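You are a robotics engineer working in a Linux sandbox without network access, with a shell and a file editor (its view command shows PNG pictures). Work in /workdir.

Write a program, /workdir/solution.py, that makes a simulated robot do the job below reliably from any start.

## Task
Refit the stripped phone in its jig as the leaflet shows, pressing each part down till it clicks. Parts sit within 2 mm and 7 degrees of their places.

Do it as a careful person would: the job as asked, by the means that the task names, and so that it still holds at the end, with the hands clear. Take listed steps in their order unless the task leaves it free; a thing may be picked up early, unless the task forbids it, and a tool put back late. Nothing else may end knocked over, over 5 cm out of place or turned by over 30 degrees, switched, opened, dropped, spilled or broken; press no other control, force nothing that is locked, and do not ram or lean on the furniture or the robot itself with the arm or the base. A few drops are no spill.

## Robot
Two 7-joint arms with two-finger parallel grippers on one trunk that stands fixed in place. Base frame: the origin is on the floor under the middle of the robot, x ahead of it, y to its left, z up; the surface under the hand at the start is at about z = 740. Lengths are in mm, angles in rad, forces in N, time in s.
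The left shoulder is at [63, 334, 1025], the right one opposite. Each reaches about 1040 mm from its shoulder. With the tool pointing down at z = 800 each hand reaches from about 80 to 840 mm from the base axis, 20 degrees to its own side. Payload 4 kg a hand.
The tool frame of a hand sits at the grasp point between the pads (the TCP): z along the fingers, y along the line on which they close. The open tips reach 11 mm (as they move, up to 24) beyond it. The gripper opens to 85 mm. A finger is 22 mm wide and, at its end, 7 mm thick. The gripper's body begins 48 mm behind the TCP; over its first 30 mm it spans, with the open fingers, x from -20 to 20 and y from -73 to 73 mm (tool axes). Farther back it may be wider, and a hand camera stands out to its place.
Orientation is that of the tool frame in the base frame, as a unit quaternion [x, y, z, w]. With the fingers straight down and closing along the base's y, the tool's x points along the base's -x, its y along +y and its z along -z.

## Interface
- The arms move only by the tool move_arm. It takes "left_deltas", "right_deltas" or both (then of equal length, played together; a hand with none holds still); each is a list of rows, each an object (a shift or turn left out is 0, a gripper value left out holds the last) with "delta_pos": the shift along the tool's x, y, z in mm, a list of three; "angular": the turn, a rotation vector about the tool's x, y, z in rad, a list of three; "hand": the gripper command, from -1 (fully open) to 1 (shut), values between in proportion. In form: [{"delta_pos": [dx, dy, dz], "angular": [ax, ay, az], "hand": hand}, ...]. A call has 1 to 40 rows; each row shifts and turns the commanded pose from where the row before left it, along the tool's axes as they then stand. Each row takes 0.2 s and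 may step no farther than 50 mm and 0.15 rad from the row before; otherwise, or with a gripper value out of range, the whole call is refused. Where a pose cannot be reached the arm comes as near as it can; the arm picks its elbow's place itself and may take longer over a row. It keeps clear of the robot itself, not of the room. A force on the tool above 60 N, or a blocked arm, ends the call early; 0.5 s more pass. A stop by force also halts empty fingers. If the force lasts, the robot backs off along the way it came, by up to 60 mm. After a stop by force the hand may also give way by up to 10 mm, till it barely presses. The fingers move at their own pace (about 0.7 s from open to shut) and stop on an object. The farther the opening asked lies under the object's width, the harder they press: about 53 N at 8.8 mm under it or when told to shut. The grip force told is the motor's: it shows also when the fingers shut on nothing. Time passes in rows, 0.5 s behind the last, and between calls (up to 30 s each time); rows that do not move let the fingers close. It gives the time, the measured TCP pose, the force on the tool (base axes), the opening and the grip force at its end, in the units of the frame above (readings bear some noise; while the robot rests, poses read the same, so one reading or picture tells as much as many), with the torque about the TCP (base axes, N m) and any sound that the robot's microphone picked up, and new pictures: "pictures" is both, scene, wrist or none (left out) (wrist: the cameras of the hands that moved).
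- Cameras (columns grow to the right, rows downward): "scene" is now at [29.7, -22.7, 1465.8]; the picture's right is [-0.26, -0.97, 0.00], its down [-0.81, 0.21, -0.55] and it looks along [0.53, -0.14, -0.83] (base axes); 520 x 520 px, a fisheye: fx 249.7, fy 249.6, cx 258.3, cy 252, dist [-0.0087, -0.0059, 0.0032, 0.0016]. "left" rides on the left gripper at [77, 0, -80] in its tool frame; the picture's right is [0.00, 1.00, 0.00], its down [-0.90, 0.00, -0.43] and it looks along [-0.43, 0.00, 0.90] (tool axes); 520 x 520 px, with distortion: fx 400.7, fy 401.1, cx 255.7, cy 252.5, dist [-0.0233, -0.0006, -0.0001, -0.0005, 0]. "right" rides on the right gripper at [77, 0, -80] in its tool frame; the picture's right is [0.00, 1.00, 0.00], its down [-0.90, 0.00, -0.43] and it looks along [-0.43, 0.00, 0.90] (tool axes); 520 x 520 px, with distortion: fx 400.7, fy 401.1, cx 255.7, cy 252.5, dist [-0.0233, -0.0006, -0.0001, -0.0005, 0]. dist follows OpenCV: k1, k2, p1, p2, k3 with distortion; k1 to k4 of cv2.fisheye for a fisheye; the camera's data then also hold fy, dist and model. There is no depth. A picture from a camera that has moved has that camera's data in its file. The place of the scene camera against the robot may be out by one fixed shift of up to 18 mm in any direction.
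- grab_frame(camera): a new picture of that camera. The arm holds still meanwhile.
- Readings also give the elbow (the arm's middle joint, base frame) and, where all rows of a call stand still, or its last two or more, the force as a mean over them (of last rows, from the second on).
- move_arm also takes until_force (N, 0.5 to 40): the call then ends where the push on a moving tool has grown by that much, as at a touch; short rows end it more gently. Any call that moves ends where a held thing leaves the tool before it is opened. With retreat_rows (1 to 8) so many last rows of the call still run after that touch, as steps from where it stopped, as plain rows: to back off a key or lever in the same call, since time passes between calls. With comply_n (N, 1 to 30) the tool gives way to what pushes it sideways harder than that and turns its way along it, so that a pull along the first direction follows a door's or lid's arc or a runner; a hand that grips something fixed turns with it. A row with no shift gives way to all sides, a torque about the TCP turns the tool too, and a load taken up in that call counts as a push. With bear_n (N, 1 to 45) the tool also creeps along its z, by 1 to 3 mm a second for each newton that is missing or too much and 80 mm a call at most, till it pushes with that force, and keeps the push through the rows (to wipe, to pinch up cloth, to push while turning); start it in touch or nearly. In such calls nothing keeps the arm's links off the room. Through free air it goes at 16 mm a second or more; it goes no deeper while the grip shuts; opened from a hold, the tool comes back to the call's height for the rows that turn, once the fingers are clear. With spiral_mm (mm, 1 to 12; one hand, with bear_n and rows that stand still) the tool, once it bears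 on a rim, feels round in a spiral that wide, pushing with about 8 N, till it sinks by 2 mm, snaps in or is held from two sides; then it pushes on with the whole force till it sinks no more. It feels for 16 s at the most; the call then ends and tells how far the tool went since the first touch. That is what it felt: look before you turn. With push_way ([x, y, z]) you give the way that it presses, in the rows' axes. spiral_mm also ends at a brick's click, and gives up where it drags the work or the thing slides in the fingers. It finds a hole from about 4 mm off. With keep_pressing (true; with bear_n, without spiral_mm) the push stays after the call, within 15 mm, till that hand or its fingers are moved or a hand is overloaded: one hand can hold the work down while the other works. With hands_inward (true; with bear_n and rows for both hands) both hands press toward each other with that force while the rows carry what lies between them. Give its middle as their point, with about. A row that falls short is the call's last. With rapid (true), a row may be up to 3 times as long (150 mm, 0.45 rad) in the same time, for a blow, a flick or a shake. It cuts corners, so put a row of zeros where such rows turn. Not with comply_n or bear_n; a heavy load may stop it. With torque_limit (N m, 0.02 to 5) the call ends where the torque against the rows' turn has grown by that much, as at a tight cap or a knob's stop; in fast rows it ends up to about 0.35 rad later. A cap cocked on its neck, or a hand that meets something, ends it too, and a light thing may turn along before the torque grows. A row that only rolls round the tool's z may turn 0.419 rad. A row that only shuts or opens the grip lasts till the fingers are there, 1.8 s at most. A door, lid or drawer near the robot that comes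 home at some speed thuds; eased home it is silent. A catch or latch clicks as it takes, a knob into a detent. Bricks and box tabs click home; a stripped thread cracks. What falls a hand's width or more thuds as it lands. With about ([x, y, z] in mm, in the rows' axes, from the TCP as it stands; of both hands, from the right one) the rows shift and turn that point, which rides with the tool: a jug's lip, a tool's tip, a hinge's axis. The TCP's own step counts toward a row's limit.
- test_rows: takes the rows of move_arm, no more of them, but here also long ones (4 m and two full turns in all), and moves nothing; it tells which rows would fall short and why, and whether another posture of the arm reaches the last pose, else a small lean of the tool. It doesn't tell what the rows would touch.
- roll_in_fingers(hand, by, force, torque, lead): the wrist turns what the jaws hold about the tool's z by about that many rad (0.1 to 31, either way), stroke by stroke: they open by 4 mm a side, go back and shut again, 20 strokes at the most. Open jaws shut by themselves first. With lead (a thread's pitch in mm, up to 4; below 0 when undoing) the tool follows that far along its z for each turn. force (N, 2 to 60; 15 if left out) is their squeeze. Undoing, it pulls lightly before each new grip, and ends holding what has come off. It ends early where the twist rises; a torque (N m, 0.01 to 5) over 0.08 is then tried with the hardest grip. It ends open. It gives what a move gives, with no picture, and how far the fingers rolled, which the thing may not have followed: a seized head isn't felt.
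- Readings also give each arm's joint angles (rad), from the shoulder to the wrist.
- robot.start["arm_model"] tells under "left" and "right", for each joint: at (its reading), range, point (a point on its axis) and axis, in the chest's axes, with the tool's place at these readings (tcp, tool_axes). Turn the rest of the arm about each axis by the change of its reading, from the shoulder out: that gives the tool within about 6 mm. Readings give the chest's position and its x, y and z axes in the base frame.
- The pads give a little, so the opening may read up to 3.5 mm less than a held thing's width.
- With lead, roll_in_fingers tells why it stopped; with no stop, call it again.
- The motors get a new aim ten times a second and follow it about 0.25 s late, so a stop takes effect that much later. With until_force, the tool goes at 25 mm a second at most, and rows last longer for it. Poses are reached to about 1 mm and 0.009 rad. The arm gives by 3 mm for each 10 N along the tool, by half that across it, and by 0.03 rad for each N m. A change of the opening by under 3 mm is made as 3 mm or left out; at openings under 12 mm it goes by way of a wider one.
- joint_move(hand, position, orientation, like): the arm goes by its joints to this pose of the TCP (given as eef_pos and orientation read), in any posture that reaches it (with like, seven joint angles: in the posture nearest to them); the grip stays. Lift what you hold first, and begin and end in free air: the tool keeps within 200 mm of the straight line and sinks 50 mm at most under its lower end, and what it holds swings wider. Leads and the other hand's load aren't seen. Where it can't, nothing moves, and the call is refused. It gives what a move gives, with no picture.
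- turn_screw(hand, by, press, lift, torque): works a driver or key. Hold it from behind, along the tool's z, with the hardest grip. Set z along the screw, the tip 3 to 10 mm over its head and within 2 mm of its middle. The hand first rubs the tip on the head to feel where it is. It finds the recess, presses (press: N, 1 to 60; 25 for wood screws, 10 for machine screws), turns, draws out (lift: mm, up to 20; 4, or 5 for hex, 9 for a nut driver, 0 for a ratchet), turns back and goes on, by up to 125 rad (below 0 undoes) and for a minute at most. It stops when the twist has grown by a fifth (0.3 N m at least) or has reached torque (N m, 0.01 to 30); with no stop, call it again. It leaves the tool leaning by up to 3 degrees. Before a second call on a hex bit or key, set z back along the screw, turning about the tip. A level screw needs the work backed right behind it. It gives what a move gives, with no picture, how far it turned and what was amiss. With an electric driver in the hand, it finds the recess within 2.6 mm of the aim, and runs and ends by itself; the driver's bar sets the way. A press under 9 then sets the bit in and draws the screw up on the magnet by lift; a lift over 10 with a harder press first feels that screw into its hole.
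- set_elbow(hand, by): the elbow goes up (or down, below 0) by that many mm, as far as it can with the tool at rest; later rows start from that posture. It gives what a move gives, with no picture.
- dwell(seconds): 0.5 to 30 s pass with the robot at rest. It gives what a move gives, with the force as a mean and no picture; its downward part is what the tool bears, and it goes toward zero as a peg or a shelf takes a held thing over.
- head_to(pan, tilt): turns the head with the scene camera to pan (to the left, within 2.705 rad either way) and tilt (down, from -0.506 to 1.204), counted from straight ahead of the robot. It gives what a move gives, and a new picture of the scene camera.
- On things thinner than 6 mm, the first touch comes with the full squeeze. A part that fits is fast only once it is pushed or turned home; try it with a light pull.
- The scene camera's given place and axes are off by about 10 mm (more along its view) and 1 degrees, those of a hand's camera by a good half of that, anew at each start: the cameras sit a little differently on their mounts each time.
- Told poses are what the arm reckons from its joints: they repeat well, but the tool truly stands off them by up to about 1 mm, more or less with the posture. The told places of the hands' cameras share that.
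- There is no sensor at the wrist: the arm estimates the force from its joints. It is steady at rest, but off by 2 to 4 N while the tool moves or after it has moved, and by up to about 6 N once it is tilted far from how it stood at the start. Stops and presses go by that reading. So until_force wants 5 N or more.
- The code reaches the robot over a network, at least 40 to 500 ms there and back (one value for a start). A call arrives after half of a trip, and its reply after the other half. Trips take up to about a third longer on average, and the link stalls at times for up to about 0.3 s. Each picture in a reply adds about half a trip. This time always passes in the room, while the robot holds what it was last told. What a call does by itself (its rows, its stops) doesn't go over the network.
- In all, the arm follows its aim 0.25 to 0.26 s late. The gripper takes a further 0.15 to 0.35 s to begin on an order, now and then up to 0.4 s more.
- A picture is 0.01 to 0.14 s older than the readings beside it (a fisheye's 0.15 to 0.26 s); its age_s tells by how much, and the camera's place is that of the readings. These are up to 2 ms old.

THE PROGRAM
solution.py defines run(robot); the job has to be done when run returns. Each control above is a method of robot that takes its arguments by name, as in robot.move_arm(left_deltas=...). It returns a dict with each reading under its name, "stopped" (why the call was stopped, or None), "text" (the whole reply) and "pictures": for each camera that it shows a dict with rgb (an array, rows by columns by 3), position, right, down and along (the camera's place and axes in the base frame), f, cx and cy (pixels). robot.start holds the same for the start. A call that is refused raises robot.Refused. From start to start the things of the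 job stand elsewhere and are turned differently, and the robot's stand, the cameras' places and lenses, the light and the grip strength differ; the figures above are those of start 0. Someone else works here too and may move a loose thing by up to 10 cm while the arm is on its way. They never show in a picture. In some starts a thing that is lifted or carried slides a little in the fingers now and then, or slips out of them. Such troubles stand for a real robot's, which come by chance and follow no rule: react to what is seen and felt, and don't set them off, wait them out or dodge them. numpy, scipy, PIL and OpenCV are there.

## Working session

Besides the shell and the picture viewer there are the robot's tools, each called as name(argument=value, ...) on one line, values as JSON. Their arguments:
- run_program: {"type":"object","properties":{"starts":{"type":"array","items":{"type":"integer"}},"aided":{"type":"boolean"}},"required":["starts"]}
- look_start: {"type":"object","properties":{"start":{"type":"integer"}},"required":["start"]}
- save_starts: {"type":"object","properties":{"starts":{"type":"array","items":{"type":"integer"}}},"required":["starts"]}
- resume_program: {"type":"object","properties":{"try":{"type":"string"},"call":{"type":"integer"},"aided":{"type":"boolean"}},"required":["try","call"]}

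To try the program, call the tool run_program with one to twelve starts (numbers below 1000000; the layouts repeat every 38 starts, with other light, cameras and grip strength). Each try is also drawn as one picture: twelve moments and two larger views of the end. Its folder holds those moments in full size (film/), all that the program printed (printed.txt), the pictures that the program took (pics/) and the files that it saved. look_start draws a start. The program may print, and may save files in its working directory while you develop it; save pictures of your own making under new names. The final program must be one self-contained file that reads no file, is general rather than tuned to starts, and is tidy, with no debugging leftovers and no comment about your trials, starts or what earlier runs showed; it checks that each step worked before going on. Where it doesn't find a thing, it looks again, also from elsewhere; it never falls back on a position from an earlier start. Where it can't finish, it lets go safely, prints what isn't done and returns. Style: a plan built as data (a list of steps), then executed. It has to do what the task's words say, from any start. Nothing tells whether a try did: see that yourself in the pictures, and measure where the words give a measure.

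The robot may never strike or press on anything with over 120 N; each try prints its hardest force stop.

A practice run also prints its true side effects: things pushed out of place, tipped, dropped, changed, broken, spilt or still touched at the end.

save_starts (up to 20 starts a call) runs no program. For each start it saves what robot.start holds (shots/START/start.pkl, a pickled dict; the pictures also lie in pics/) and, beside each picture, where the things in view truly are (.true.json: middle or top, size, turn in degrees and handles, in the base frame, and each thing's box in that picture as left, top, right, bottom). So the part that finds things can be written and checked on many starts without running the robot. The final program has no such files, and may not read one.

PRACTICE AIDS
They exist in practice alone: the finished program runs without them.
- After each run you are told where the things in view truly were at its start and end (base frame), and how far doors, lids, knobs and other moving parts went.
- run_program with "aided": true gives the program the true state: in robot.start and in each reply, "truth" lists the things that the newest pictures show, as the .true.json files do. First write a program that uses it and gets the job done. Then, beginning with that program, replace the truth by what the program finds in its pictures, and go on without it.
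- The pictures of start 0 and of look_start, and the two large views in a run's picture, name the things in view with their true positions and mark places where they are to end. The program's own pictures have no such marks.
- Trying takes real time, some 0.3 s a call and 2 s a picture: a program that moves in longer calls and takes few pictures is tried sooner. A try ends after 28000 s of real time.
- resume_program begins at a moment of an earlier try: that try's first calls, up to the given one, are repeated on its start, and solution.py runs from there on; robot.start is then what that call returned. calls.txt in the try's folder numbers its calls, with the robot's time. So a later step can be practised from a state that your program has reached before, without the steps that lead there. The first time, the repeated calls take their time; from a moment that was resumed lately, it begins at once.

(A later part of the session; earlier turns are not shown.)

```bash
cd /workdir; ls dev dev/src; wc -l dev/src/*; cat dev/src/00_head.py dev/src/10_shape.py
```

```text
dev:
base.py
c1.py
c2.py
c3.py
c4.py
c8.npy
cal.py
cals.pkl
cams.pkl
cands.pkl
e1.py
e2.py
e3.py
e4.py
e5.py
e6.py
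e7.py
e7a.py
e8.py
g1.py
g2.py
g3.py
lay.py
lib.py
mont.py
parts.py
ph8.pkl
ph8pose.npy
refine.py
s1.py
sec.py
sl.py
src
sv.py
t_cal.py
t_parts.py
t_ver.py
tmp.py
v1.py
v2.py
v3.py
ver.pkl

dev/src:
00_head.py
10_shape.py
15_models.py
20_picture.py
25_finding.py
30_arm.py
   68 dev/src/00_head.py
  135 dev/src/10_shape.py
  126 dev/src/15_models.py
  188 dev/src/20_picture.py
   42 dev/src/25_finding.py
  101 dev/src/30_arm.py
  660 total
"""Refit the stripped phone in its jig, part by part, in the leaflet's order.

Every thing is known by a small model made of coloured blocks.  The hand cameras
are calibrated on the phone and on the fingers, a survey finds the parts, and each
one is measured from close by, picked, measured again in the fingers against its
pocket, set in and pressed till it clicks.  Parts that lie askew, upside down or
too far out are first laid flat on a free spot of the mat.
Lengths are in mm, angles in rad, forces in N; poses are 4 x 4 matrices.
"""
import math
from collections import namedtuple
from functools import cached_property, lru_cache

import cv2
import numpy as np
from scipy.spatial.transform import Rotation

PI = math.pi
UP = np.array([0.0, 0.0, 1.0])


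# ---------------------------------------------------------------- poses

def pose(shift=(0, 0, 0), turn=(0, 0, 0)):
    """The pose with this shift and this rotation vector."""
    result = np.eye(4)
    result[:3, :3] = cv2.Rodrigues(np.array(turn, float))[0]
    result[:3, 3] = shift
    return result


def flat(x, y, z, yaw=0.0):
    return pose((x, y, z), (0, 0, yaw))


def nudge(values):
    """A small change of pose, given as three shifts and three turns."""
    return pose(values[:3], values[3:6])


def inverse(frame):
    return np.linalg.inv(frame)


def carry(frame, points):
    return np.asarray(points, float) @ frame[:3, :3].T + frame[:3, 3]


def turn_of(frame):
    return Rotation.from_matrix(frame[:3, :3]).as_rotvec()


def yaw_of(frame):
    return math.atan2(frame[1, 0], frame[0, 0])


def tilt_of(frame):
    return math.acos(np.clip(frame[2, 2], -1, 1))


def wrap(angle, period=2 * PI):
    return (angle + period / 2) % period - period / 2


def norm(vectors):
    return np.linalg.norm(vectors, axis=-1)


# ---------------------------------------------------------------- shapes

Piece = namedtuple("Piece", "colour outline low high solid")


def prism(colour, outline, z):
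    """A solid over this range of heights; with a single height, a mark painted on a face."""
    low, high = z if isinstance(z, tuple) else (z, z)
    return Piece(colour, np.array(outline, float), low, high, high > low)


def block(colour, x, y, z):
    return prism(colour, [(x[0], y[0]), (x[1], y[0]), (x[1], y[1]), (x[0], y[1])], z)


def disc(colour, x, y, radius, z):
    angles = np.arange(16) * PI / 8
    return prism(colour, np.c_[np.cos(angles), np.sin(angles)] * radius * 1.02 + (x, y), z)


def span(middle, size):
    return middle - size / 2, middle + size / 2


class Boxes:
    """Solid boxes, each given by its lower and upper corner in one frame."""

    def __init__(self, corners):
        self.corners = np.array(corners, float).reshape(-1, 2, 3)

    def gap(self, points):
        """How far each point lies outside the nearest box (below 0: inside)."""
        beyond = np.maximum(self.corners[:, 0] - points[:, None], points[:, None] - self.corners[:, 1])
        return (norm(np.maximum(beyond, 0)) + np.minimum(beyond.max(2), 0)).min(1, initial=1e3)

    def hide(self, points, eye, margin):
        """Which points the boxes, grown by the margin, hide from the eye."""
        ray = (eye - points + 1e-9)[:, None]
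        one = (self.corners[:, 0] - margin - points[:, None]) / ray
        two = (self.corners[:, 1] + margin - points[:, None]) / ray
        enter, leave = np.minimum(one, two).max(2), np.maximum(one, two).min(2)
        return ((enter < leave) & (leave > 0) & (enter < 1)).any(1)

    def skin(self, step):
        """Points spread over the faces of the boxes."""
        points = []
        for low, high in self.corners:
            axes = [np.linspace(a, b, 2 + int((b - a) / step)) for a, b in zip(low, high)]
            grid = np.stack(np.meshgrid(*axes), -1).reshape(-1, 3)
            points.append(grid[(np.isclose(grid, low) | np.isclose(grid, high)).any(1)])
        return np.concatenate(points)


class Shape:
    """A thing made of pieces, with its origin under its middle; later pieces cover earlier ones."""

    def __init__(self, *pieces, rounding=0.0, symmetry=1, grounds=("mat", "grey", "beige")):
        self.pieces, self.rounding, self.symmetry, self.grounds = pieces, rounding, symmetry, grounds
        self.colours = sorted({piece.colour for piece in pieces})
        self.solids = Boxes([[(*p.outline.min(0), p.low), (*p.outline.max(0), p.high)] for p in pieces if p.solid])
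        corners = np.concatenate([p.outline for p in pieces])
        self.low, self.high = corners.min(0), corners.max(0)
        self.size = self.high - self.low
        self.height = max(p.high for p in pieces)
        index, height = self.top(self.low + self.size * np.mgrid[0.025:1:0.05, 0.025:1:0.05].reshape(2, -1).T)
        self.face = height[index >= 0].mean()

    def top(self, places):
        """The uppermost piece at each place (-1: none) and its height."""
        index, height = np.full(len(places), -1), np.full(len(places), -1e3)
        for number, piece in enumerate(self.pieces):
            side = np.roll(piece.outline, -1, 0) - piece.outline
            away = places[:, None] - piece.outline
            inside = (side[:, 0] * away[..., 1] >= side[:, 1] * away[..., 0]).all(1) & (piece.high >= height - 0.01)
            index[inside], height[inside] = number, piece.high
        return index, height

    @cached_property
    def edges(self):
        """Points on the edges, their directions, their weights and the step of colour across them."""
        step = max(0.8, self.size.sum() / 110)
        rows = []
        for number, piece in enumerate(self.pieces):
            for start, end in zip(piece.outline, np.roll(piece.outline, -1, 0)):
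                length = norm(end - start)
                along = (end - start) / length
                out = np.array([along[1], -along[0]])
                spare = min(max(0.7, self.rounding), length / 2) if len(piece.outline) == 4 else length / 2
                places = start + along * np.linspace(spare, length - spare, 1 + int((length - 2 * spare) / step))[:, None]
                inner, outer = self.top(places - 0.2 * out), self.top(places + 0.2 * out)
                for place, own, other, level in zip(places, inner[0], outer[0], outer[1]):
                    beside = self.pieces[other].colour if other >= 0 and abs(level - piece.high) < 0.9 else None
                    if own != number or beside == piece.colour or not (beside or piece.solid) or level > piece.high:
                        continue
                    change = np.subtract(COLOURS[piece.colour][0], COLOURS[beside][0]) if beside else np.zeros(3)
                    rows.append([*place, piece.high, *along, 0, 1.0, *change / max(norm(change), 1e-9)])
                    if piece.high - piece.low > 1.5 and level <= piece.low + 0.1:
                        rows.append([*place, piece.low, *along, 0, 0.25, 0, 0, 0])
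        rows = np.array(rows)
        return rows[:, :3], rows[:, 3:6], rows[:, 6], rows[:, 7:]

    @lru_cache(maxsize=None)
    def pattern(self, cell):
        """The look from above as weights on a chart's layers: one for each colour, two for edges."""
        rim = max(2.5, 1.5 * cell)
        half = int((norm(np.maximum(-self.low, self.high)) + 2 * rim) / cell)
        fine = (np.arange(3 * (2 * half + 1)) - 3 * half - 1) * cell / 3
        index = self.top(np.stack(np.meshgrid(fine, fine), -1).reshape(-1, 2))[0].reshape(len(fine), -1)
        away = cv2.distanceTransform((index < 0).astype(np.uint8), cv2.DIST_L2, 3) * cell / 3
        layers = []
        for colour in self.colours:
            own = np.isin(index, [n for n, piece in enumerate(self.pieces) if piece.colour == colour])
            near = cv2.distanceTransform((~own).astype(np.uint8), cv2.DIST_L2, 3) * cell / 3
            ring = (away > 0.5 * rim) & (near < 1.8 * rim)
            layers.append((own / max(own.sum(), 1) ** 0.5, ring))
        inside, outside = sum(own.sum() for own, _ in layers), sum(ring.sum() for _, ring in layers)
        layers = [cv2.resize(own / inside - 0.6 * ring / outside, (2 * half + 1,) * 2, interpolation=cv2.INTER_AREA) * 9
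                  for own, ring in layers]
        points, along, weight, _ = (values[self.edges[2] == 1] for values in self.edges)
        columns, rows = np.round(points[:, :2] / cell + half).astype(int).T
        for part in (along[:, 1] ** 2 - along[:, 0] ** 2, -2 * along[:, 0] * along[:, 1]):
            layers.append(np.zeros_like(layers[0]))
            np.add.at(layers[-1], (rows, columns), part / len(points))
        return np.dstack(layers).astype(np.float32)

    @lru_cache(maxsize=None)
    def turned_pattern(self, cell, yaw):
        layers = self.pattern(cell)
        half = len(layers) // 2
        spin = cv2.getRotationMatrix2D((half, half), -math.degrees(yaw), 1)
        layers = np.dstack([cv2.warpAffine(layer, spin, layer.shape) for layer in np.moveaxis(layers, 2, 0)])
        layers[..., -2:] = layers[..., -2:] @ flat(0, 0, 0, 2 * yaw)[:2, :2].T
        return layers
```

```bash
cd /workdir; cat dev/src/15_models.py dev/src/20_picture.py
```

```text
# ---------------------------------------------------------------- the hand

CAMERA_MOUNT = np.array([[0, -0.9025, -0.4308, 77], [1, 0, 0, 0], [0, -0.4308, 0.9025, -80], [0, 0, 0, 1]])


def tip_depth(opening):
    """How far the finger tips reach beyond the TCP: they swing on links 57.5 mm long."""
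    return math.sqrt(57.5 ** 2 - (opening / 2 - 5.5) ** 2) - 33.0


@lru_cache(maxsize=None)
def gripper(opening):
    """The fingers and their links, in the tool's frame."""
    half, tip = opening / 2, tip_depth(opening)
    one = [[(-11, half, tip - 37.5), (11, half + 7, tip)],
           [(-8, half + 7, tip - 37.5), (8, half + 13, tip - 4)],
           [(-19, half - 2, tip - 60), (19, half + 31, tip - 34)]]
    return Boxes(one + [[(low[0], -high[1], low[2]), (high[0], -low[1], high[2])] for low, high in one])


class Fingers:
    """The outline of the finger pads against the table, as the hand's camera sees it."""
    solids = Boxes([])

    def __init__(self, opening):
        half, tip = opening / 2, tip_depth(opening)
        rows = []
        for side in (-1, 1):
            rows += [(-10.6, side * half, z, 0, 0, side) for z in np.arange(tip - 26, tip - 5)]
            rows += [(x, side * half, tip, side, 0, 0) for x in np.arange(-6, 7)]
            rows += [(10.2, side * (half + y), tip - 1.3, 0, 1, 0) for y in np.arange(1.5, 5.6, 0.4)]
        rows = np.array(rows, float)
        self.edges = rows[:, :3], rows[:, 3:], np.ones(len(rows)), np.full((len(rows), 3), 0.58)


# ---------------------------------------------------------------- the things

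# Each colour with how far its brightness and its saturation may stray, on a log scale.
COLOURS = {
    "mat": ((100, 135, 115), 0.35, 0.05), "grey": ((150, 150, 155), 0.3, 0.04), "beige": ((190, 170, 130), 0.3, 0.05),
    "floor": ((115, 115, 118), 0.35, 0.06), "tape": ((185, 180, 165), 0.25, 0.06), "copper": ((175, 110, 65), 0.3, 0.15),
    "pink": ((195, 140, 155), 0.3, 0.08), "gold": ((205, 180, 105), 0.3, 0.17), "red": ((165, 76, 68), 0.3, 0.17),
    "rim": ((200, 200, 200), 0.3, 0.06), "black": ((57, 58, 57), 0.35, 0.06), "silver": ((192, 196, 192), 0.28, 0.05),
    "teal": ((55, 125, 130), 0.3, 0.22), "purple": ((118, 85, 166), 0.3, 0.15), "green": ((48, 103, 62), 0.35, 0.2),
    "blue": ((58, 85, 135), 0.35, 0.17), "yellow": ((200, 162, 58), 0.3, 0.25), "orange": ((215, 122, 52), 0.3, 0.25),
    "paper": ((195, 198, 178), 0.25, 0.04),
}


def contacts(x, y):
    return [block("gold", span(x + side * 1.38, 1.85), span(y, 3.2), 0) for side in (-1, 1)]


def border(colour, x, y, width, z):
    """Four marks that run round a rectangle's middle, x and y from it, and leave out its corners."""
    return ([block(colour, (-71, 71), span(side * (y + width / 2), width), z) for side in (-1, 1)]
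            + [block(colour, span(side * (x + width / 2), width), (-30, 30), z) for side in (-1, 1)])


PHONE = Shape(
    block("floor", (-75, 75), (-34, 34), 0), *border("red", 80.5, 39.5, 6, -0.5),
    *border("rim", 76.8, 35.8, 1.2, 2.2), *border("black", 78, 37, 1.5, 2.2),
    block("tape", (-18, 36), (10.4, 19.6), 0), block("tape", (-18, 36), (-19.6, -10.4), 0),
    block("copper", (-60.8, -38.6), (-29, -1), 0), block("pink", (-57.3, -48.1), (-16.7, -7.5), 0),
    *contacts(-60, 22), *contacts(-43, 22), *contacts(-70.5, -13), *contacts(60, 21.5), *contacts(60, 3), *contacts(60, -19),
    rounding=1.5, grounds=("mat",))


def slab(colour, length, width, z):
    return block(colour, span(0, length), span(0, width), z)


def socket(x, y):
    """The black walls round a plug's place on a board."""
    return ([block("black", span(x + side * 4.2, 0.7), span(y, 14), (1, 2.3)) for side in (-1, 1)]
            + [block("black", span(x, 7.7), span(y + side * 6.65, 0.7), (1, 2.3)) for side in (-1, 1)]
            + [block("gold", span(x, 1.8), span(y, 9.6), 1.3)])


def pedestals(colour, *spots):
    return [block(colour, span(x, length), span(y, width), (5, 12)) for x, y, length, width in spots]


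GREY_BOARD = Shape(
    slab("grey", 180, 170, (0, 5)),
    *pedestals("grey", (-60.3, 55, 7, 15), (0, 55, 10, 10), (60, 55, 12, 12), (-45, -5, 26, 14), (50, -25, 30, 30), (-45, -60, 9, 19)),
    rounding=10, grounds=("mat",))
BEIGE_BOARD = Shape(
    slab("beige", 190, 210, (0, 5)),
    *pedestals("beige", (-70, -60, 15, 8), (-5, -55, 22, 22), (65, -55, 20, 16), (-30, 18, 56, 46), (-44, 85, 7, 10), (44, 85, 7, 10)),
    rounding=10, grounds=("mat",))

JIG = Shape(
    slab("black", 234, 24, (-20, -15.5)), slab("black", 190, 99, (-20, -4)), slab("red", 174, 92, (-4, 0)),
    *[block("silver", span(side * 107, 9), (-4.5, 4.5), (-16, -13)) for side in (-1, 1)],
    *[block("rim", (-78, 78), span(side * 36.2, 1.6), (0, 2.2)) for side in (-1, 1)],
    *[block("rim", span(side * 77.2, 1.6), (-37, 37), (0, 2.2)) for side in (-1, 1)],
    *[block("gold", span(x, 4), span(22, 4), (0, 9)) for x in (-72.4, -32)])
LEAFLET_FOOT = Shape(block("paper", (-210, 210), (0, 12), (0, 1)), grounds=("mat",))
LEAFLET = Shape(block("paper", (-215, 215), (-4, 200), (0, 270)))
LEAFLET_SLANT = np.array([[1, 0, 0, 0], [0, 1, 0.51, 0], [0, 0, 1, 0], [0, 0, 0, 1]])

SMALL_CAMERA = Shape(slab("teal", 11.8, 11.8, (0, 4.8)), disc("black", 0, 0, 4.2, 5.5), symmetry=4)
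LARGE_CAMERA = Shape(slab("silver", 14.5, 14.5, (0, 5.6)), disc("black", 0, 0, 5.35, 6.3), symmetry=4)
BUZZER = Shape(slab("silver", 17.8, 8.8, (0, 4.8)), slab("purple", 12.5, 7, 5), symmetry=2)
EARPIECE = Shape(slab("red", 6.9, 17.8, (0, 4.8)), slab("black", 3.6, 12.8, 5), rounding=1.2, symmetry=2)
MAIN_BOARD = Shape(
    slab("green", 35.8, 35.8, (0, 1)), block("silver", (-17.1, -0.3), (-17.25, 17.25), (1, 4.3)),
    block("black", (4.6, 12.4), (10, 17), (1, 2.4)), *socket(11.3, -4))
CLAMP = Shape(
    *[block("yellow", (-16.85, 16.85), span(side * 7.3, 2.8), (0, 5.2)) for side in (-1, 1)],
    *[block("yellow", span(side * 15.42, 2.86), (-5.9, 5.9), (3, 5.2)) for side in (-1, 1)],
    *[disc("yellow", side * 20.25, 0, 3.4, (4, 5.2)) for side in (-1, 1)], symmetry=2)
SPEAKER = Shape(slab("black", 23.8, 19.8, (0, 5.4)), slab("silver", 16.2, 12.1, 5.7), rounding=1.2, symmetry=2)
CHARGING_BOARD = Shape(
    slab("blue", 26, 26, (0, 1)), block("black", (1.8, 12.7), (8.6, 12.7), (1, 4.2)),
    block("black", (1.8, 12.7), (-12.7, -4.7), (1, 4.2)), block("silver", (4.1, 12.6), (-1.3, 6.9), (1, 4.3)), *socket(-5.8, 0))
BATTERY = Shape(
    slab("black", 63.3, 53.6, (0, 5)), block("yellow", (-31.4, -21.2), (-26.1, 26.1), 5),
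    block("silver", (6.1, 28.8), (-23, -14), 5))
RIBBON = Shape(
    slab("orange", 81.4, 11.1, (4, 4.5)), *[block("black", span(side * 44.1, 6.8), (-5.9, 5.9), (0, 4.3)) for side in (-1, 1)],
    *[block("silver", span(side * 44.1, 6.1), (-5.45, 5.45), 4.5) for side in (-1, 1)], symmetry=2)
PLUG_GUARD = Shape(
    *[block("silver", (-5.5, 5.5), span(side * 8.85, 0.8), (0, 4.6)) for side in (-1, 1)], slab("silver", 11, 18.5, (4.6, 5.2)),
    *[disc("black", 0, y, 0.8, 5.2) for y in (-5, 0, 5)], symmetry=2)
# ---------------------------------------------------------------- pictures

def sample(image, pixels):
    """The image's values at these pixels; 0 outside it."""
    spots = np.ascontiguousarray(pixels, np.float32).reshape(-1, 2)
    count = len(spots)
    spots = np.concatenate([spots, np.zeros((-count % 512, 2), np.float32)]).reshape(-1, 512, 2)
    values = cv2.remap(image, spots, None, cv2.INTER_LINEAR)
    return values.reshape(-1, *image.shape[2:])[:count].reshape(*pixels.shape[:-1], *image.shape[2:])


class Camera:
    """What is learnt about a hand camera: how it truly sits, how its told place is off, its colour cast."""

    def __init__(self):
        self.offset, self.drifts, self.gain = np.eye(4), [], np.ones(3, np.float32)

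    @property
    def fingers(self):
        """The tool's pose in the camera's frame."""
        return inverse(CAMERA_MOUNT @ self.offset)


class Picture:
    def __init__(self, data, camera, opening):
        self.data, self.camera, self.opening = data, camera, opening
        left, _, right = np.linalg.svd(np.c_[data["right"], data["down"], data["along"]])
        self.told = pose(data["position"])
        self.told[:3, :3] = left @ right

    @cached_property
    def image(self):
        return cv2.GaussianBlur(self.data["rgb"].astype(np.float32), (0, 0), 0.6) * self.camera.gain

    @property
    def frame(self):
        return pose(-np.mean(self.camera.drifts[:12], 0)) @ self.told @ self.camera.offset

    def pixels(self, points):
        """Where points given in the camera's frame show."""
        depth = np.maximum(points[..., 2], 1.0)
        x, y = np.clip(points[..., 0] / depth, -2, 2), np.clip(points[..., 1] / depth, -2, 2)
        k1, k2, p1, p2, k3 = self.data["dist"]
        r = x * x + y * y
        bend = 1 + r * (k1 + r * (k2 + r * k3))
        return np.stack([self.data["f"] * (x * bend + 2 * p1 * x * y + p2 * (r + 2 * x * x)) + self.data["cx"],
                         self.data["fy"] * (y * bend + p1 * (r + 2 * y * y) + 2 * p2 * x * y) + self.data["cy"]], -1)

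    def within(self, pixels, border):
        return ((pixels > border) & (pixels < np.array(self.image.shape[1::-1]) - 1 - border)).all(-1)

    def behind_hand(self, points, margin):
        """Which points, given in the camera's frame, the gripper hides."""
        to_hand = inverse(self.camera.fingers)
        return gripper(round(self.opening, 1)).hide(carry(to_hand, points), to_hand[:3, 3], margin)


def tones(rgb):
    """Brightness and two measures of hue, on a log scale."""
    red, green, blue = np.moveaxis(np.log(np.asarray(rgb, np.float32) + 15), -1, 0)
    return np.stack([(red + green + blue) / 3, red - green, blue - green], -1)


def agreement(values, colour):
    """How well tones agree with a colour, from 0 to 1."""
    rgb, light, fade = COLOURS[colour]
    own = tones(rgb)
    scale = np.float32([light, fade, min(fade, 0.05 + 0.06 * norm(own[1:]))])
    axes = pose(turn=(math.atan2(own[2], own[1]), 0, 0))[:3, :3].astype(np.float32)
    return 1 / (1 + (((values - own) @ axes / scale) ** 2).sum(-1) / 8) ** 2


class Chart:
    """Pictures laid out on a plane, a cell to a pixel; each cell comes from the picture that sees it best."""

    def __init__(self, pictures, plane, size, cell, cover=None):
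        self.plane, self.cell = plane, cell
        self.axes = [np.arange(-int(s / 2 / cell), int(s / 2 / cell) + 1) * cell for s in size]
        grid = np.stack(np.meshgrid(*self.axes, 0.0), -1).reshape(-1, 3)
        rgb, nearest = np.zeros((len(grid), 3), np.float32), np.full(len(grid), np.inf)
        for picture in pictures:
            points = carry(inverse(picture.frame) @ plane, grid)
            pixels, distance = picture.pixels(points), norm(points)
            use = np.flatnonzero(picture.within(pixels, 1) & (distance < nearest))
            use = use[~picture.behind_hand(points[use], 1.0)]
            if cover is not None:
                use = use[~cover(picture, points[use])]
            if len(use):
                blur = 0.4 * cell * picture.data["f"] / np.median(distance[use])
                rgb[use], nearest[use] = sample(cv2.GaussianBlur(picture.image, (0, 0), blur), pixels[use]), distance[use]
        self.rgb = rgb.reshape(len(self.axes[1]), -1, 3)
        self.seen = np.isfinite(nearest).reshape(self.rgb.shape[:2])
        self.tones, self.matches = tones(self.rgb), {}

    def match(self, colour):
        if colour not in self.matches:
            self.matches[colour] = self.seen * agreement(self.tones, colour)
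        return self.matches[colour]

    @cached_property
    def grain(self):
        """How strongly, and which way, the colour changes at each cell."""
        light = np.log(self.rgb + 40)
        dx, dy = cv2.Sobel(light, -1, 1, 0) / 8, cv2.Sobel(light, -1, 0, 1) / 8
        xx, yy, xy = (cv2.GaussianBlur((a * b).sum(2), (0, 0), 0.6) for a, b in ((dx, dx), (dy, dy), (dx, dy)))
        scale = cv2.erode(self.seen.astype(np.uint8), np.ones((5, 5))) / (xx + yy + 0.05 ** 2)
        return [(xx - yy) * scale, 2 * xy * scale]

    def spot(self, shape, count=1, yaws=None):
        """The best places for a shape lying with its top in the plane, as (score, pose)."""
        if yaws is None:
            steps = max(6, round(norm(shape.size) * 1.2 / self.cell / shape.symmetry))
            yaws = np.arange(steps) * 2 * PI / shape.symmetry / steps
        ground = np.max([self.match(colour) for colour in shape.grounds], 0)
        layers = np.dstack([self.match(colour) - ground for colour in shape.colours] + self.grain).astype(np.float32)
        half = len(shape.pattern(self.cell)) // 2
        layers = np.pad(layers, ((half, half), (half, half), (0, 0)))
        scores = np.array([cv2.matchTemplate(layers, shape.turned_pattern(self.cell, yaw), cv2.TM_CCORR) for yaw in yaws])
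        best, found = scores.max(0), []
        for _ in range(count):
            row, column = np.unravel_index(best.argmax(), best.shape)
            place = flat(self.axes[0][column], self.axes[1][row], -shape.face, yaws[scores[:, row, column].argmax()])
            found.append((float(best[row, column]), self.plane @ place))
            cv2.circle(best, (int(column), int(row)), int(0.6 * shape.size.max() / self.cell), -9.0, -1)
        return found


def find_edges(picture, shape, seen, reach, cover=None):
    """Look for the shape's visible edges within reach (pixels) of where the pose 'seen' puts them.

    Gives the edges' points, their normals in the picture, where along these they were found,
    their weights, and their strengths (about 0 to 1)."""
    points, along, weight, change = shape.edges
    eye = inverse(seen)[:3, 3]
    in_camera = carry(seen, points)
    pixels = picture.pixels(in_camera)
    keep = picture.within(pixels, reach + 3) & ~shape.solids.hide(points, eye, -0.12)
    if not isinstance(shape, Fingers):
        keep &= ~picture.behind_hand(in_camera, 0.5)
    if cover is not None:
        keep &= ~cover(picture, in_camera)
    points, weight, change, pixels = points[keep], weight[keep], change[keep], pixels[keep]
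    way = picture.pixels(carry(seen, points + 0.5 * along[keep])) - pixels
    way /= norm(way)[:, None] + 1e-9
    normal = np.c_[way[:, 1], -way[:, 0]]
    if not len(points):
        return points, normal, weight, weight, weight
    steps = np.arange(-reach - 1.5, reach + 1.6, 0.5)
    line = pixels[:, None] + steps[:, None] * normal[:, None]
    profile = sum(sample(picture.image, line + side * way[:, None]) for side in (-1, 0, 1)) / 3
    slope = profile[:, 4:] - profile[:, :-4]
    rise = np.where(change.any(1)[:, None], np.maximum((slope * change[:, None]).sum(2), 0), norm(slope))
    steps = steps[2:-2]
    peak = (rise[:, 1:-1] >= rise[:, :-2]) & (rise[:, 1:-1] > rise[:, 2:])
    merit = peak * np.sqrt(rise[:, 1:-1]) * np.exp(-0.5 * (steps[1:-1] / reach) ** 2)
    rows, best = np.arange(len(points)), merit.argmax(1) + 1
    before, at, after = rise[rows, best - 1], rise[rows, best], rise[rows, best + 1]
    shift = steps[best] + 0.25 * np.clip((before - after) / np.minimum(before - 2 * at + after, -1e-6), -1, 1)
    strength = peak.any(1) * at ** 2 / (at ** 2 + 14.0 ** 2)
    return points, normal, (pixels * normal).sum(1) + shift, weight, strength


def adjust(views, poses, spread, reaches=(4, 3, 2, 1.5), cover=None):
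    """Fit unknowns, each within about its spread of 0, so that shapes lie on the edges in pictures.

    views lists (picture, shape); poses(values) gives each shape's pose in that picture's camera.
    Gives the values and, for each view, the share of the visible edges that is met."""
    spread = np.array(spread, float)
    values = np.zeros(len(spread))
    for reach in reaches:
        found = [find_edges(picture, shape, seen, reach, cover) for (picture, shape), seen in zip(views, poses(values))]

        def misses(trial):
            return np.concatenate([(picture.pixels(carry(seen, points)) * normal).sum(1) - target for
                                   (picture, _), seen, (points, normal, target, _, _) in zip(views, poses(trial), found)])

        miss = misses(values)
        slopes = np.stack([misses(values + 1e-4 * unit * spread) - miss for unit in np.eye(len(spread))], 1) / 1e-4
        trust = np.concatenate([weight * strength for *_, weight, strength in found])
        change = np.zeros(len(spread))
        for _ in range(4):
            weighted = slopes.T * trust / (1 + ((miss + slopes @ change) / (0.3 * reach)) ** 2) ** 2
            change = -np.linalg.solve(weighted @ slopes + np.eye(len(spread)), weighted @ miss + values / spread)
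        values = values + change * spread
    met = np.split(trust * np.exp(-0.5 * (misses(values) / 0.7) ** 2), np.cumsum([len(f[0]) for f in found])[:-1])
    return values, np.array([good.sum() / (f[3].sum() + 3) for good, f in zip(met, found)])
```

```bash
cd /workdir; cat dev/src/25_finding.py dev/src/30_arm.py dev/s1.py
```

```text
# ---------------------------------------------------------------- finding things

def balance(camera, pictures):
    """Set the camera's gains so that the mat, which fills most of these pictures, gets its own colour."""
    rgb = np.concatenate([picture.data["rgb"][:320:4, ::4].reshape(-1, 3) for picture in pictures])
    _, red, blue = tones(rgb).T
    greenish = rgb[(red < -0.12) & (blue < 0.05) & (rgb[:, 1] > 40)]
    camera.gain = np.float32(COLOURS["mat"][0] / np.median(greenish if len(greenish) else rgb, 0))


def find_fingers(camera, pictures):
    """Place the camera roughly by the fingers, which alone stay dark in all these pictures.

    Gives the picture of the brightest values and the fingers' outline."""
    hand = Picture({**pictures[0].data, "rgb": np.max([p.data["rgb"] for p in pictures], 0)}, camera, pictures[0].opening)
    outline, nominal = Fingers(hand.opening), inverse(CAMERA_MOUNT)
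    points = carry(nominal, outline.edges[0][::2])
    way = hand.pixels(carry(nominal, (outline.edges[0] + outline.edges[1])[::2])) - hand.pixels(points)
    outward = 3 * np.c_[way[:, 1], -way[:, 0]] / norm(way)[:, None]
    shifts = np.mgrid[-15:15.1, -15:15.1, -24:24.1:2].reshape(3, -1).T
    pixels, light = hand.pixels(points + shifts[:, None]), np.minimum(hand.image.mean(2), 110)
    contrast = np.sqrt(np.maximum(sample(light, pixels + outward) - sample(light, pixels - outward), 0))
    camera.offset = pose(-shifts[(contrast * hand.within(pixels, 4)).sum(1).argmax()])
    return hand, outline


def calibrate(hand, pictures, phone):
    """Learn how a camera sits: its place from the fingers, its turn from close pictures of the phone.

    Gives the phone's pose and the smallest share of edges that is met."""
    camera = pictures[0].camera
    fingers = camera.fingers
    phone = Chart(pictures, phone, (220, 140), 1.0).spot(PHONE, yaws=np.arange(-10, 11) * 0.01)[0][1]

    def poses(values):
        camera.offset = inverse(fingers @ nudge(values) @ CAMERA_MOUNT)
        return [camera.fingers] + [inverse(picture.frame) @ phone @ nudge(values[6:]) for picture in pictures]

    values, shares = adjust([hand] + [(picture, PHONE) for picture in pictures], poses,
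                            [2, 2, 2, .01, .01, .01, 2, 2, 2, .002, .002, .02], (8, 6, 4, 3, 2, 1.5, 1.5))
    poses(values)
    return phone @ nudge(values[6:]), shares.min()
# ---------------------------------------------------------------- the arms

class Trouble(Exception):
    """A step that did not go as it should."""


def pointing(yaw, lean=(0, 0), at=(0, 0, 0)):
    """The tool with its fingers down, turned about the vertical and then leant about a level axis."""
    return pose(at, (*lean, 0)) @ flat(0, 0, 0, yaw) @ np.diag([-1.0, 1.0, -1.0, 1.0])


def bearing(tool):
    """The yaw and the lean that 'pointing' needs to give this tool."""
    axis = np.cross(-UP, tool[:3, 2])
    lean = axis / max(norm(axis), 1e-9) * math.atan2(norm(axis), -tool[2, 2])
    return yaw_of(pose(turn=-lean) @ tool) + PI, lean[:2]


def raised(frame, height):
    return pose(height * UP) @ frame


class Arm:
    def __init__(self, robot, side):
        self.robot, self.side, self.sign = robot, side, 1 if side == "right" else -1
        self.shoulder = np.add(robot.start["chest position"], (60, -330 * self.sign, 0))
        self.camera, self.sounds = Camera(), []
        self.read(robot.start)
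        self.aim = self.tool

    def read(self, reply):
        self.tool = pose(reply[self.side + "_eef_pos"], Rotation.from_quat(reply[self.side + "_orientation"]).as_rotvec())
        self.opening, self.squeeze = reply[self.side + "_opening"], reply[self.side + "_grip_force"]
        for line in reply["text"].splitlines():
            if line.startswith("heard:"):
                self.sounds += [sound.strip() for sound in line[6:].split(",")]

    def wrist(self, tool):
        """How far the wrist stands from the shoulder, in which direction, and how far it has to roll."""
        offset = carry(tool, (0, 0, -310)) - self.shoulder
        azimuth = math.atan2(offset[1], offset[0])
        return norm(offset), azimuth, wrap(bearing(tool)[0] - azimuth - PI)

    def reaches(self, tool):
        distance, _, roll = self.wrist(tool)
        return 250 < distance < 712 and abs(roll) < 2.55

    def path(self, start, goal, step=45.0):
        """Poses on the straight way between two poses; the wrist rolls within its range."""
        ends = [np.r_[tool[:3, 3], sum(self.wrist(tool)[1:]) + PI, bearing(tool)[1]] for tool in (start, goal)]
        change = ends[1] - ends[0]
        count = max(1, math.ceil(norm(change[:3]) / step), math.ceil(norm(change[3:]) / 0.13))
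        return [pointing(p[3], p[4:], p[:3]) for p in np.linspace(*ends, count + 1)[1:]]

    def play(self, rows, **guard):
        """Run the rows; gives whether a touch ended them."""
        for first in range(0, len(rows), 40):
            reply = self.robot.move_arm(**{self.side + "_deltas": rows[first:first + 40]}, **guard)
            self.read(reply)
            if reply["stopped"] or "out of reach" in reply["text"]:
                self.aim = self.tool
                if not (guard and reply["stopped"]):
                    raise Trouble(f"the {self.side} arm was stopped ({reply['stopped'] or 'out of reach'})")
                return True
        return False

    def move(self, *goals, step=45.0, opening=None, **guard):
        """Go through the poses in turn; gives whether a touch ended the move."""
        rows = []
        for goal in goals:
            for waypoint in self.path(self.aim, goal, step):
                change, self.aim = inverse(self.aim) @ waypoint, waypoint
                rows.append({"delta_pos": change[:3, 3].tolist(), "angular": turn_of(change).tolist()})
        if opening is not None:
            rows[0]["hand"] = float(np.clip(1 - opening / 42.5, -1, 1))
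        return self.play(rows + [{}] * (0 if guard else 2), **guard)

    def grip(self, opening):
        self.play([{"hand": float(np.clip(1 - opening / 42.5, -1, 1))}])
        self.play([{}] * 2)

    @property
    def rest(self):
        return pointing(PI, at=self.shoulder + (340, 0, -55))

    def unwind(self):
        """Go to the resting pose by the joints, with the elbow up and the wrist in the middle of its range."""
        self.read(self.robot.joint_move(
            hand=self.side, position=self.rest[:3, 3].tolist(),
            orientation=Rotation.from_matrix(self.rest[:3, :3]).as_quat().tolist(), like=[0, 0.2, 0, 1.9, 0, 1.1, 0]))
        self.aim = self.rest

    def look(self):
        data = self.robot.grab_frame(camera=self.side)["pictures"][self.side]
        self.camera.drifts.append(data["position"] - carry(self.tool, CAMERA_MOUNT[:3, 3]))
        return Picture(data, self.camera, self.opening)


def viewing(eye, forward=0.0):
    """The tool pose that has its camera at the eye, looking down and by an angle forward."""
    return pose(eye, (0, -forward, 0)) @ flat(0, 0, 0, PI / 2) @ np.diag([-1.0, 1.0, -1.0, 1.0]) @ inverse(CAMERA_MOUNT)
import pickle
def run(robot):
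    arms=[Arm(robot,s) for s in ('right','left')]; log=[]
    ph=np.array([t['centre'] for t in robot.start['truth'] if t['name']=='stripped phone'][0]); ph[2]=760
    def snap(A,tag):
        r=robot.grab_frame(camera=A.side); d=dict(r['pictures'][A.side]); d.update(side=A.side,tool=A.tool,opening=A.opening,tag=tag,truth=r.get('truth')); log.append(d)
    for A in arms: A.unwind()
    for A in arms:
        for x,y,f in ((500,400,0),(690,400,.22),(690,200,.22),(500,200,0),(500,0,0),(690,0,.22)):
            A.move(viewing((x,-A.sign*y,990),f)); snap(A,'survey')
        for d in ((0,45,200),(0,-45,200),(-10,0,145)):
            A.move(viewing(ph+d)); snap(A,'phone')
        A.move(raised(A.aim,30),A.rest)
    pickle.dump(log,open('log.pkl','wb'))
```

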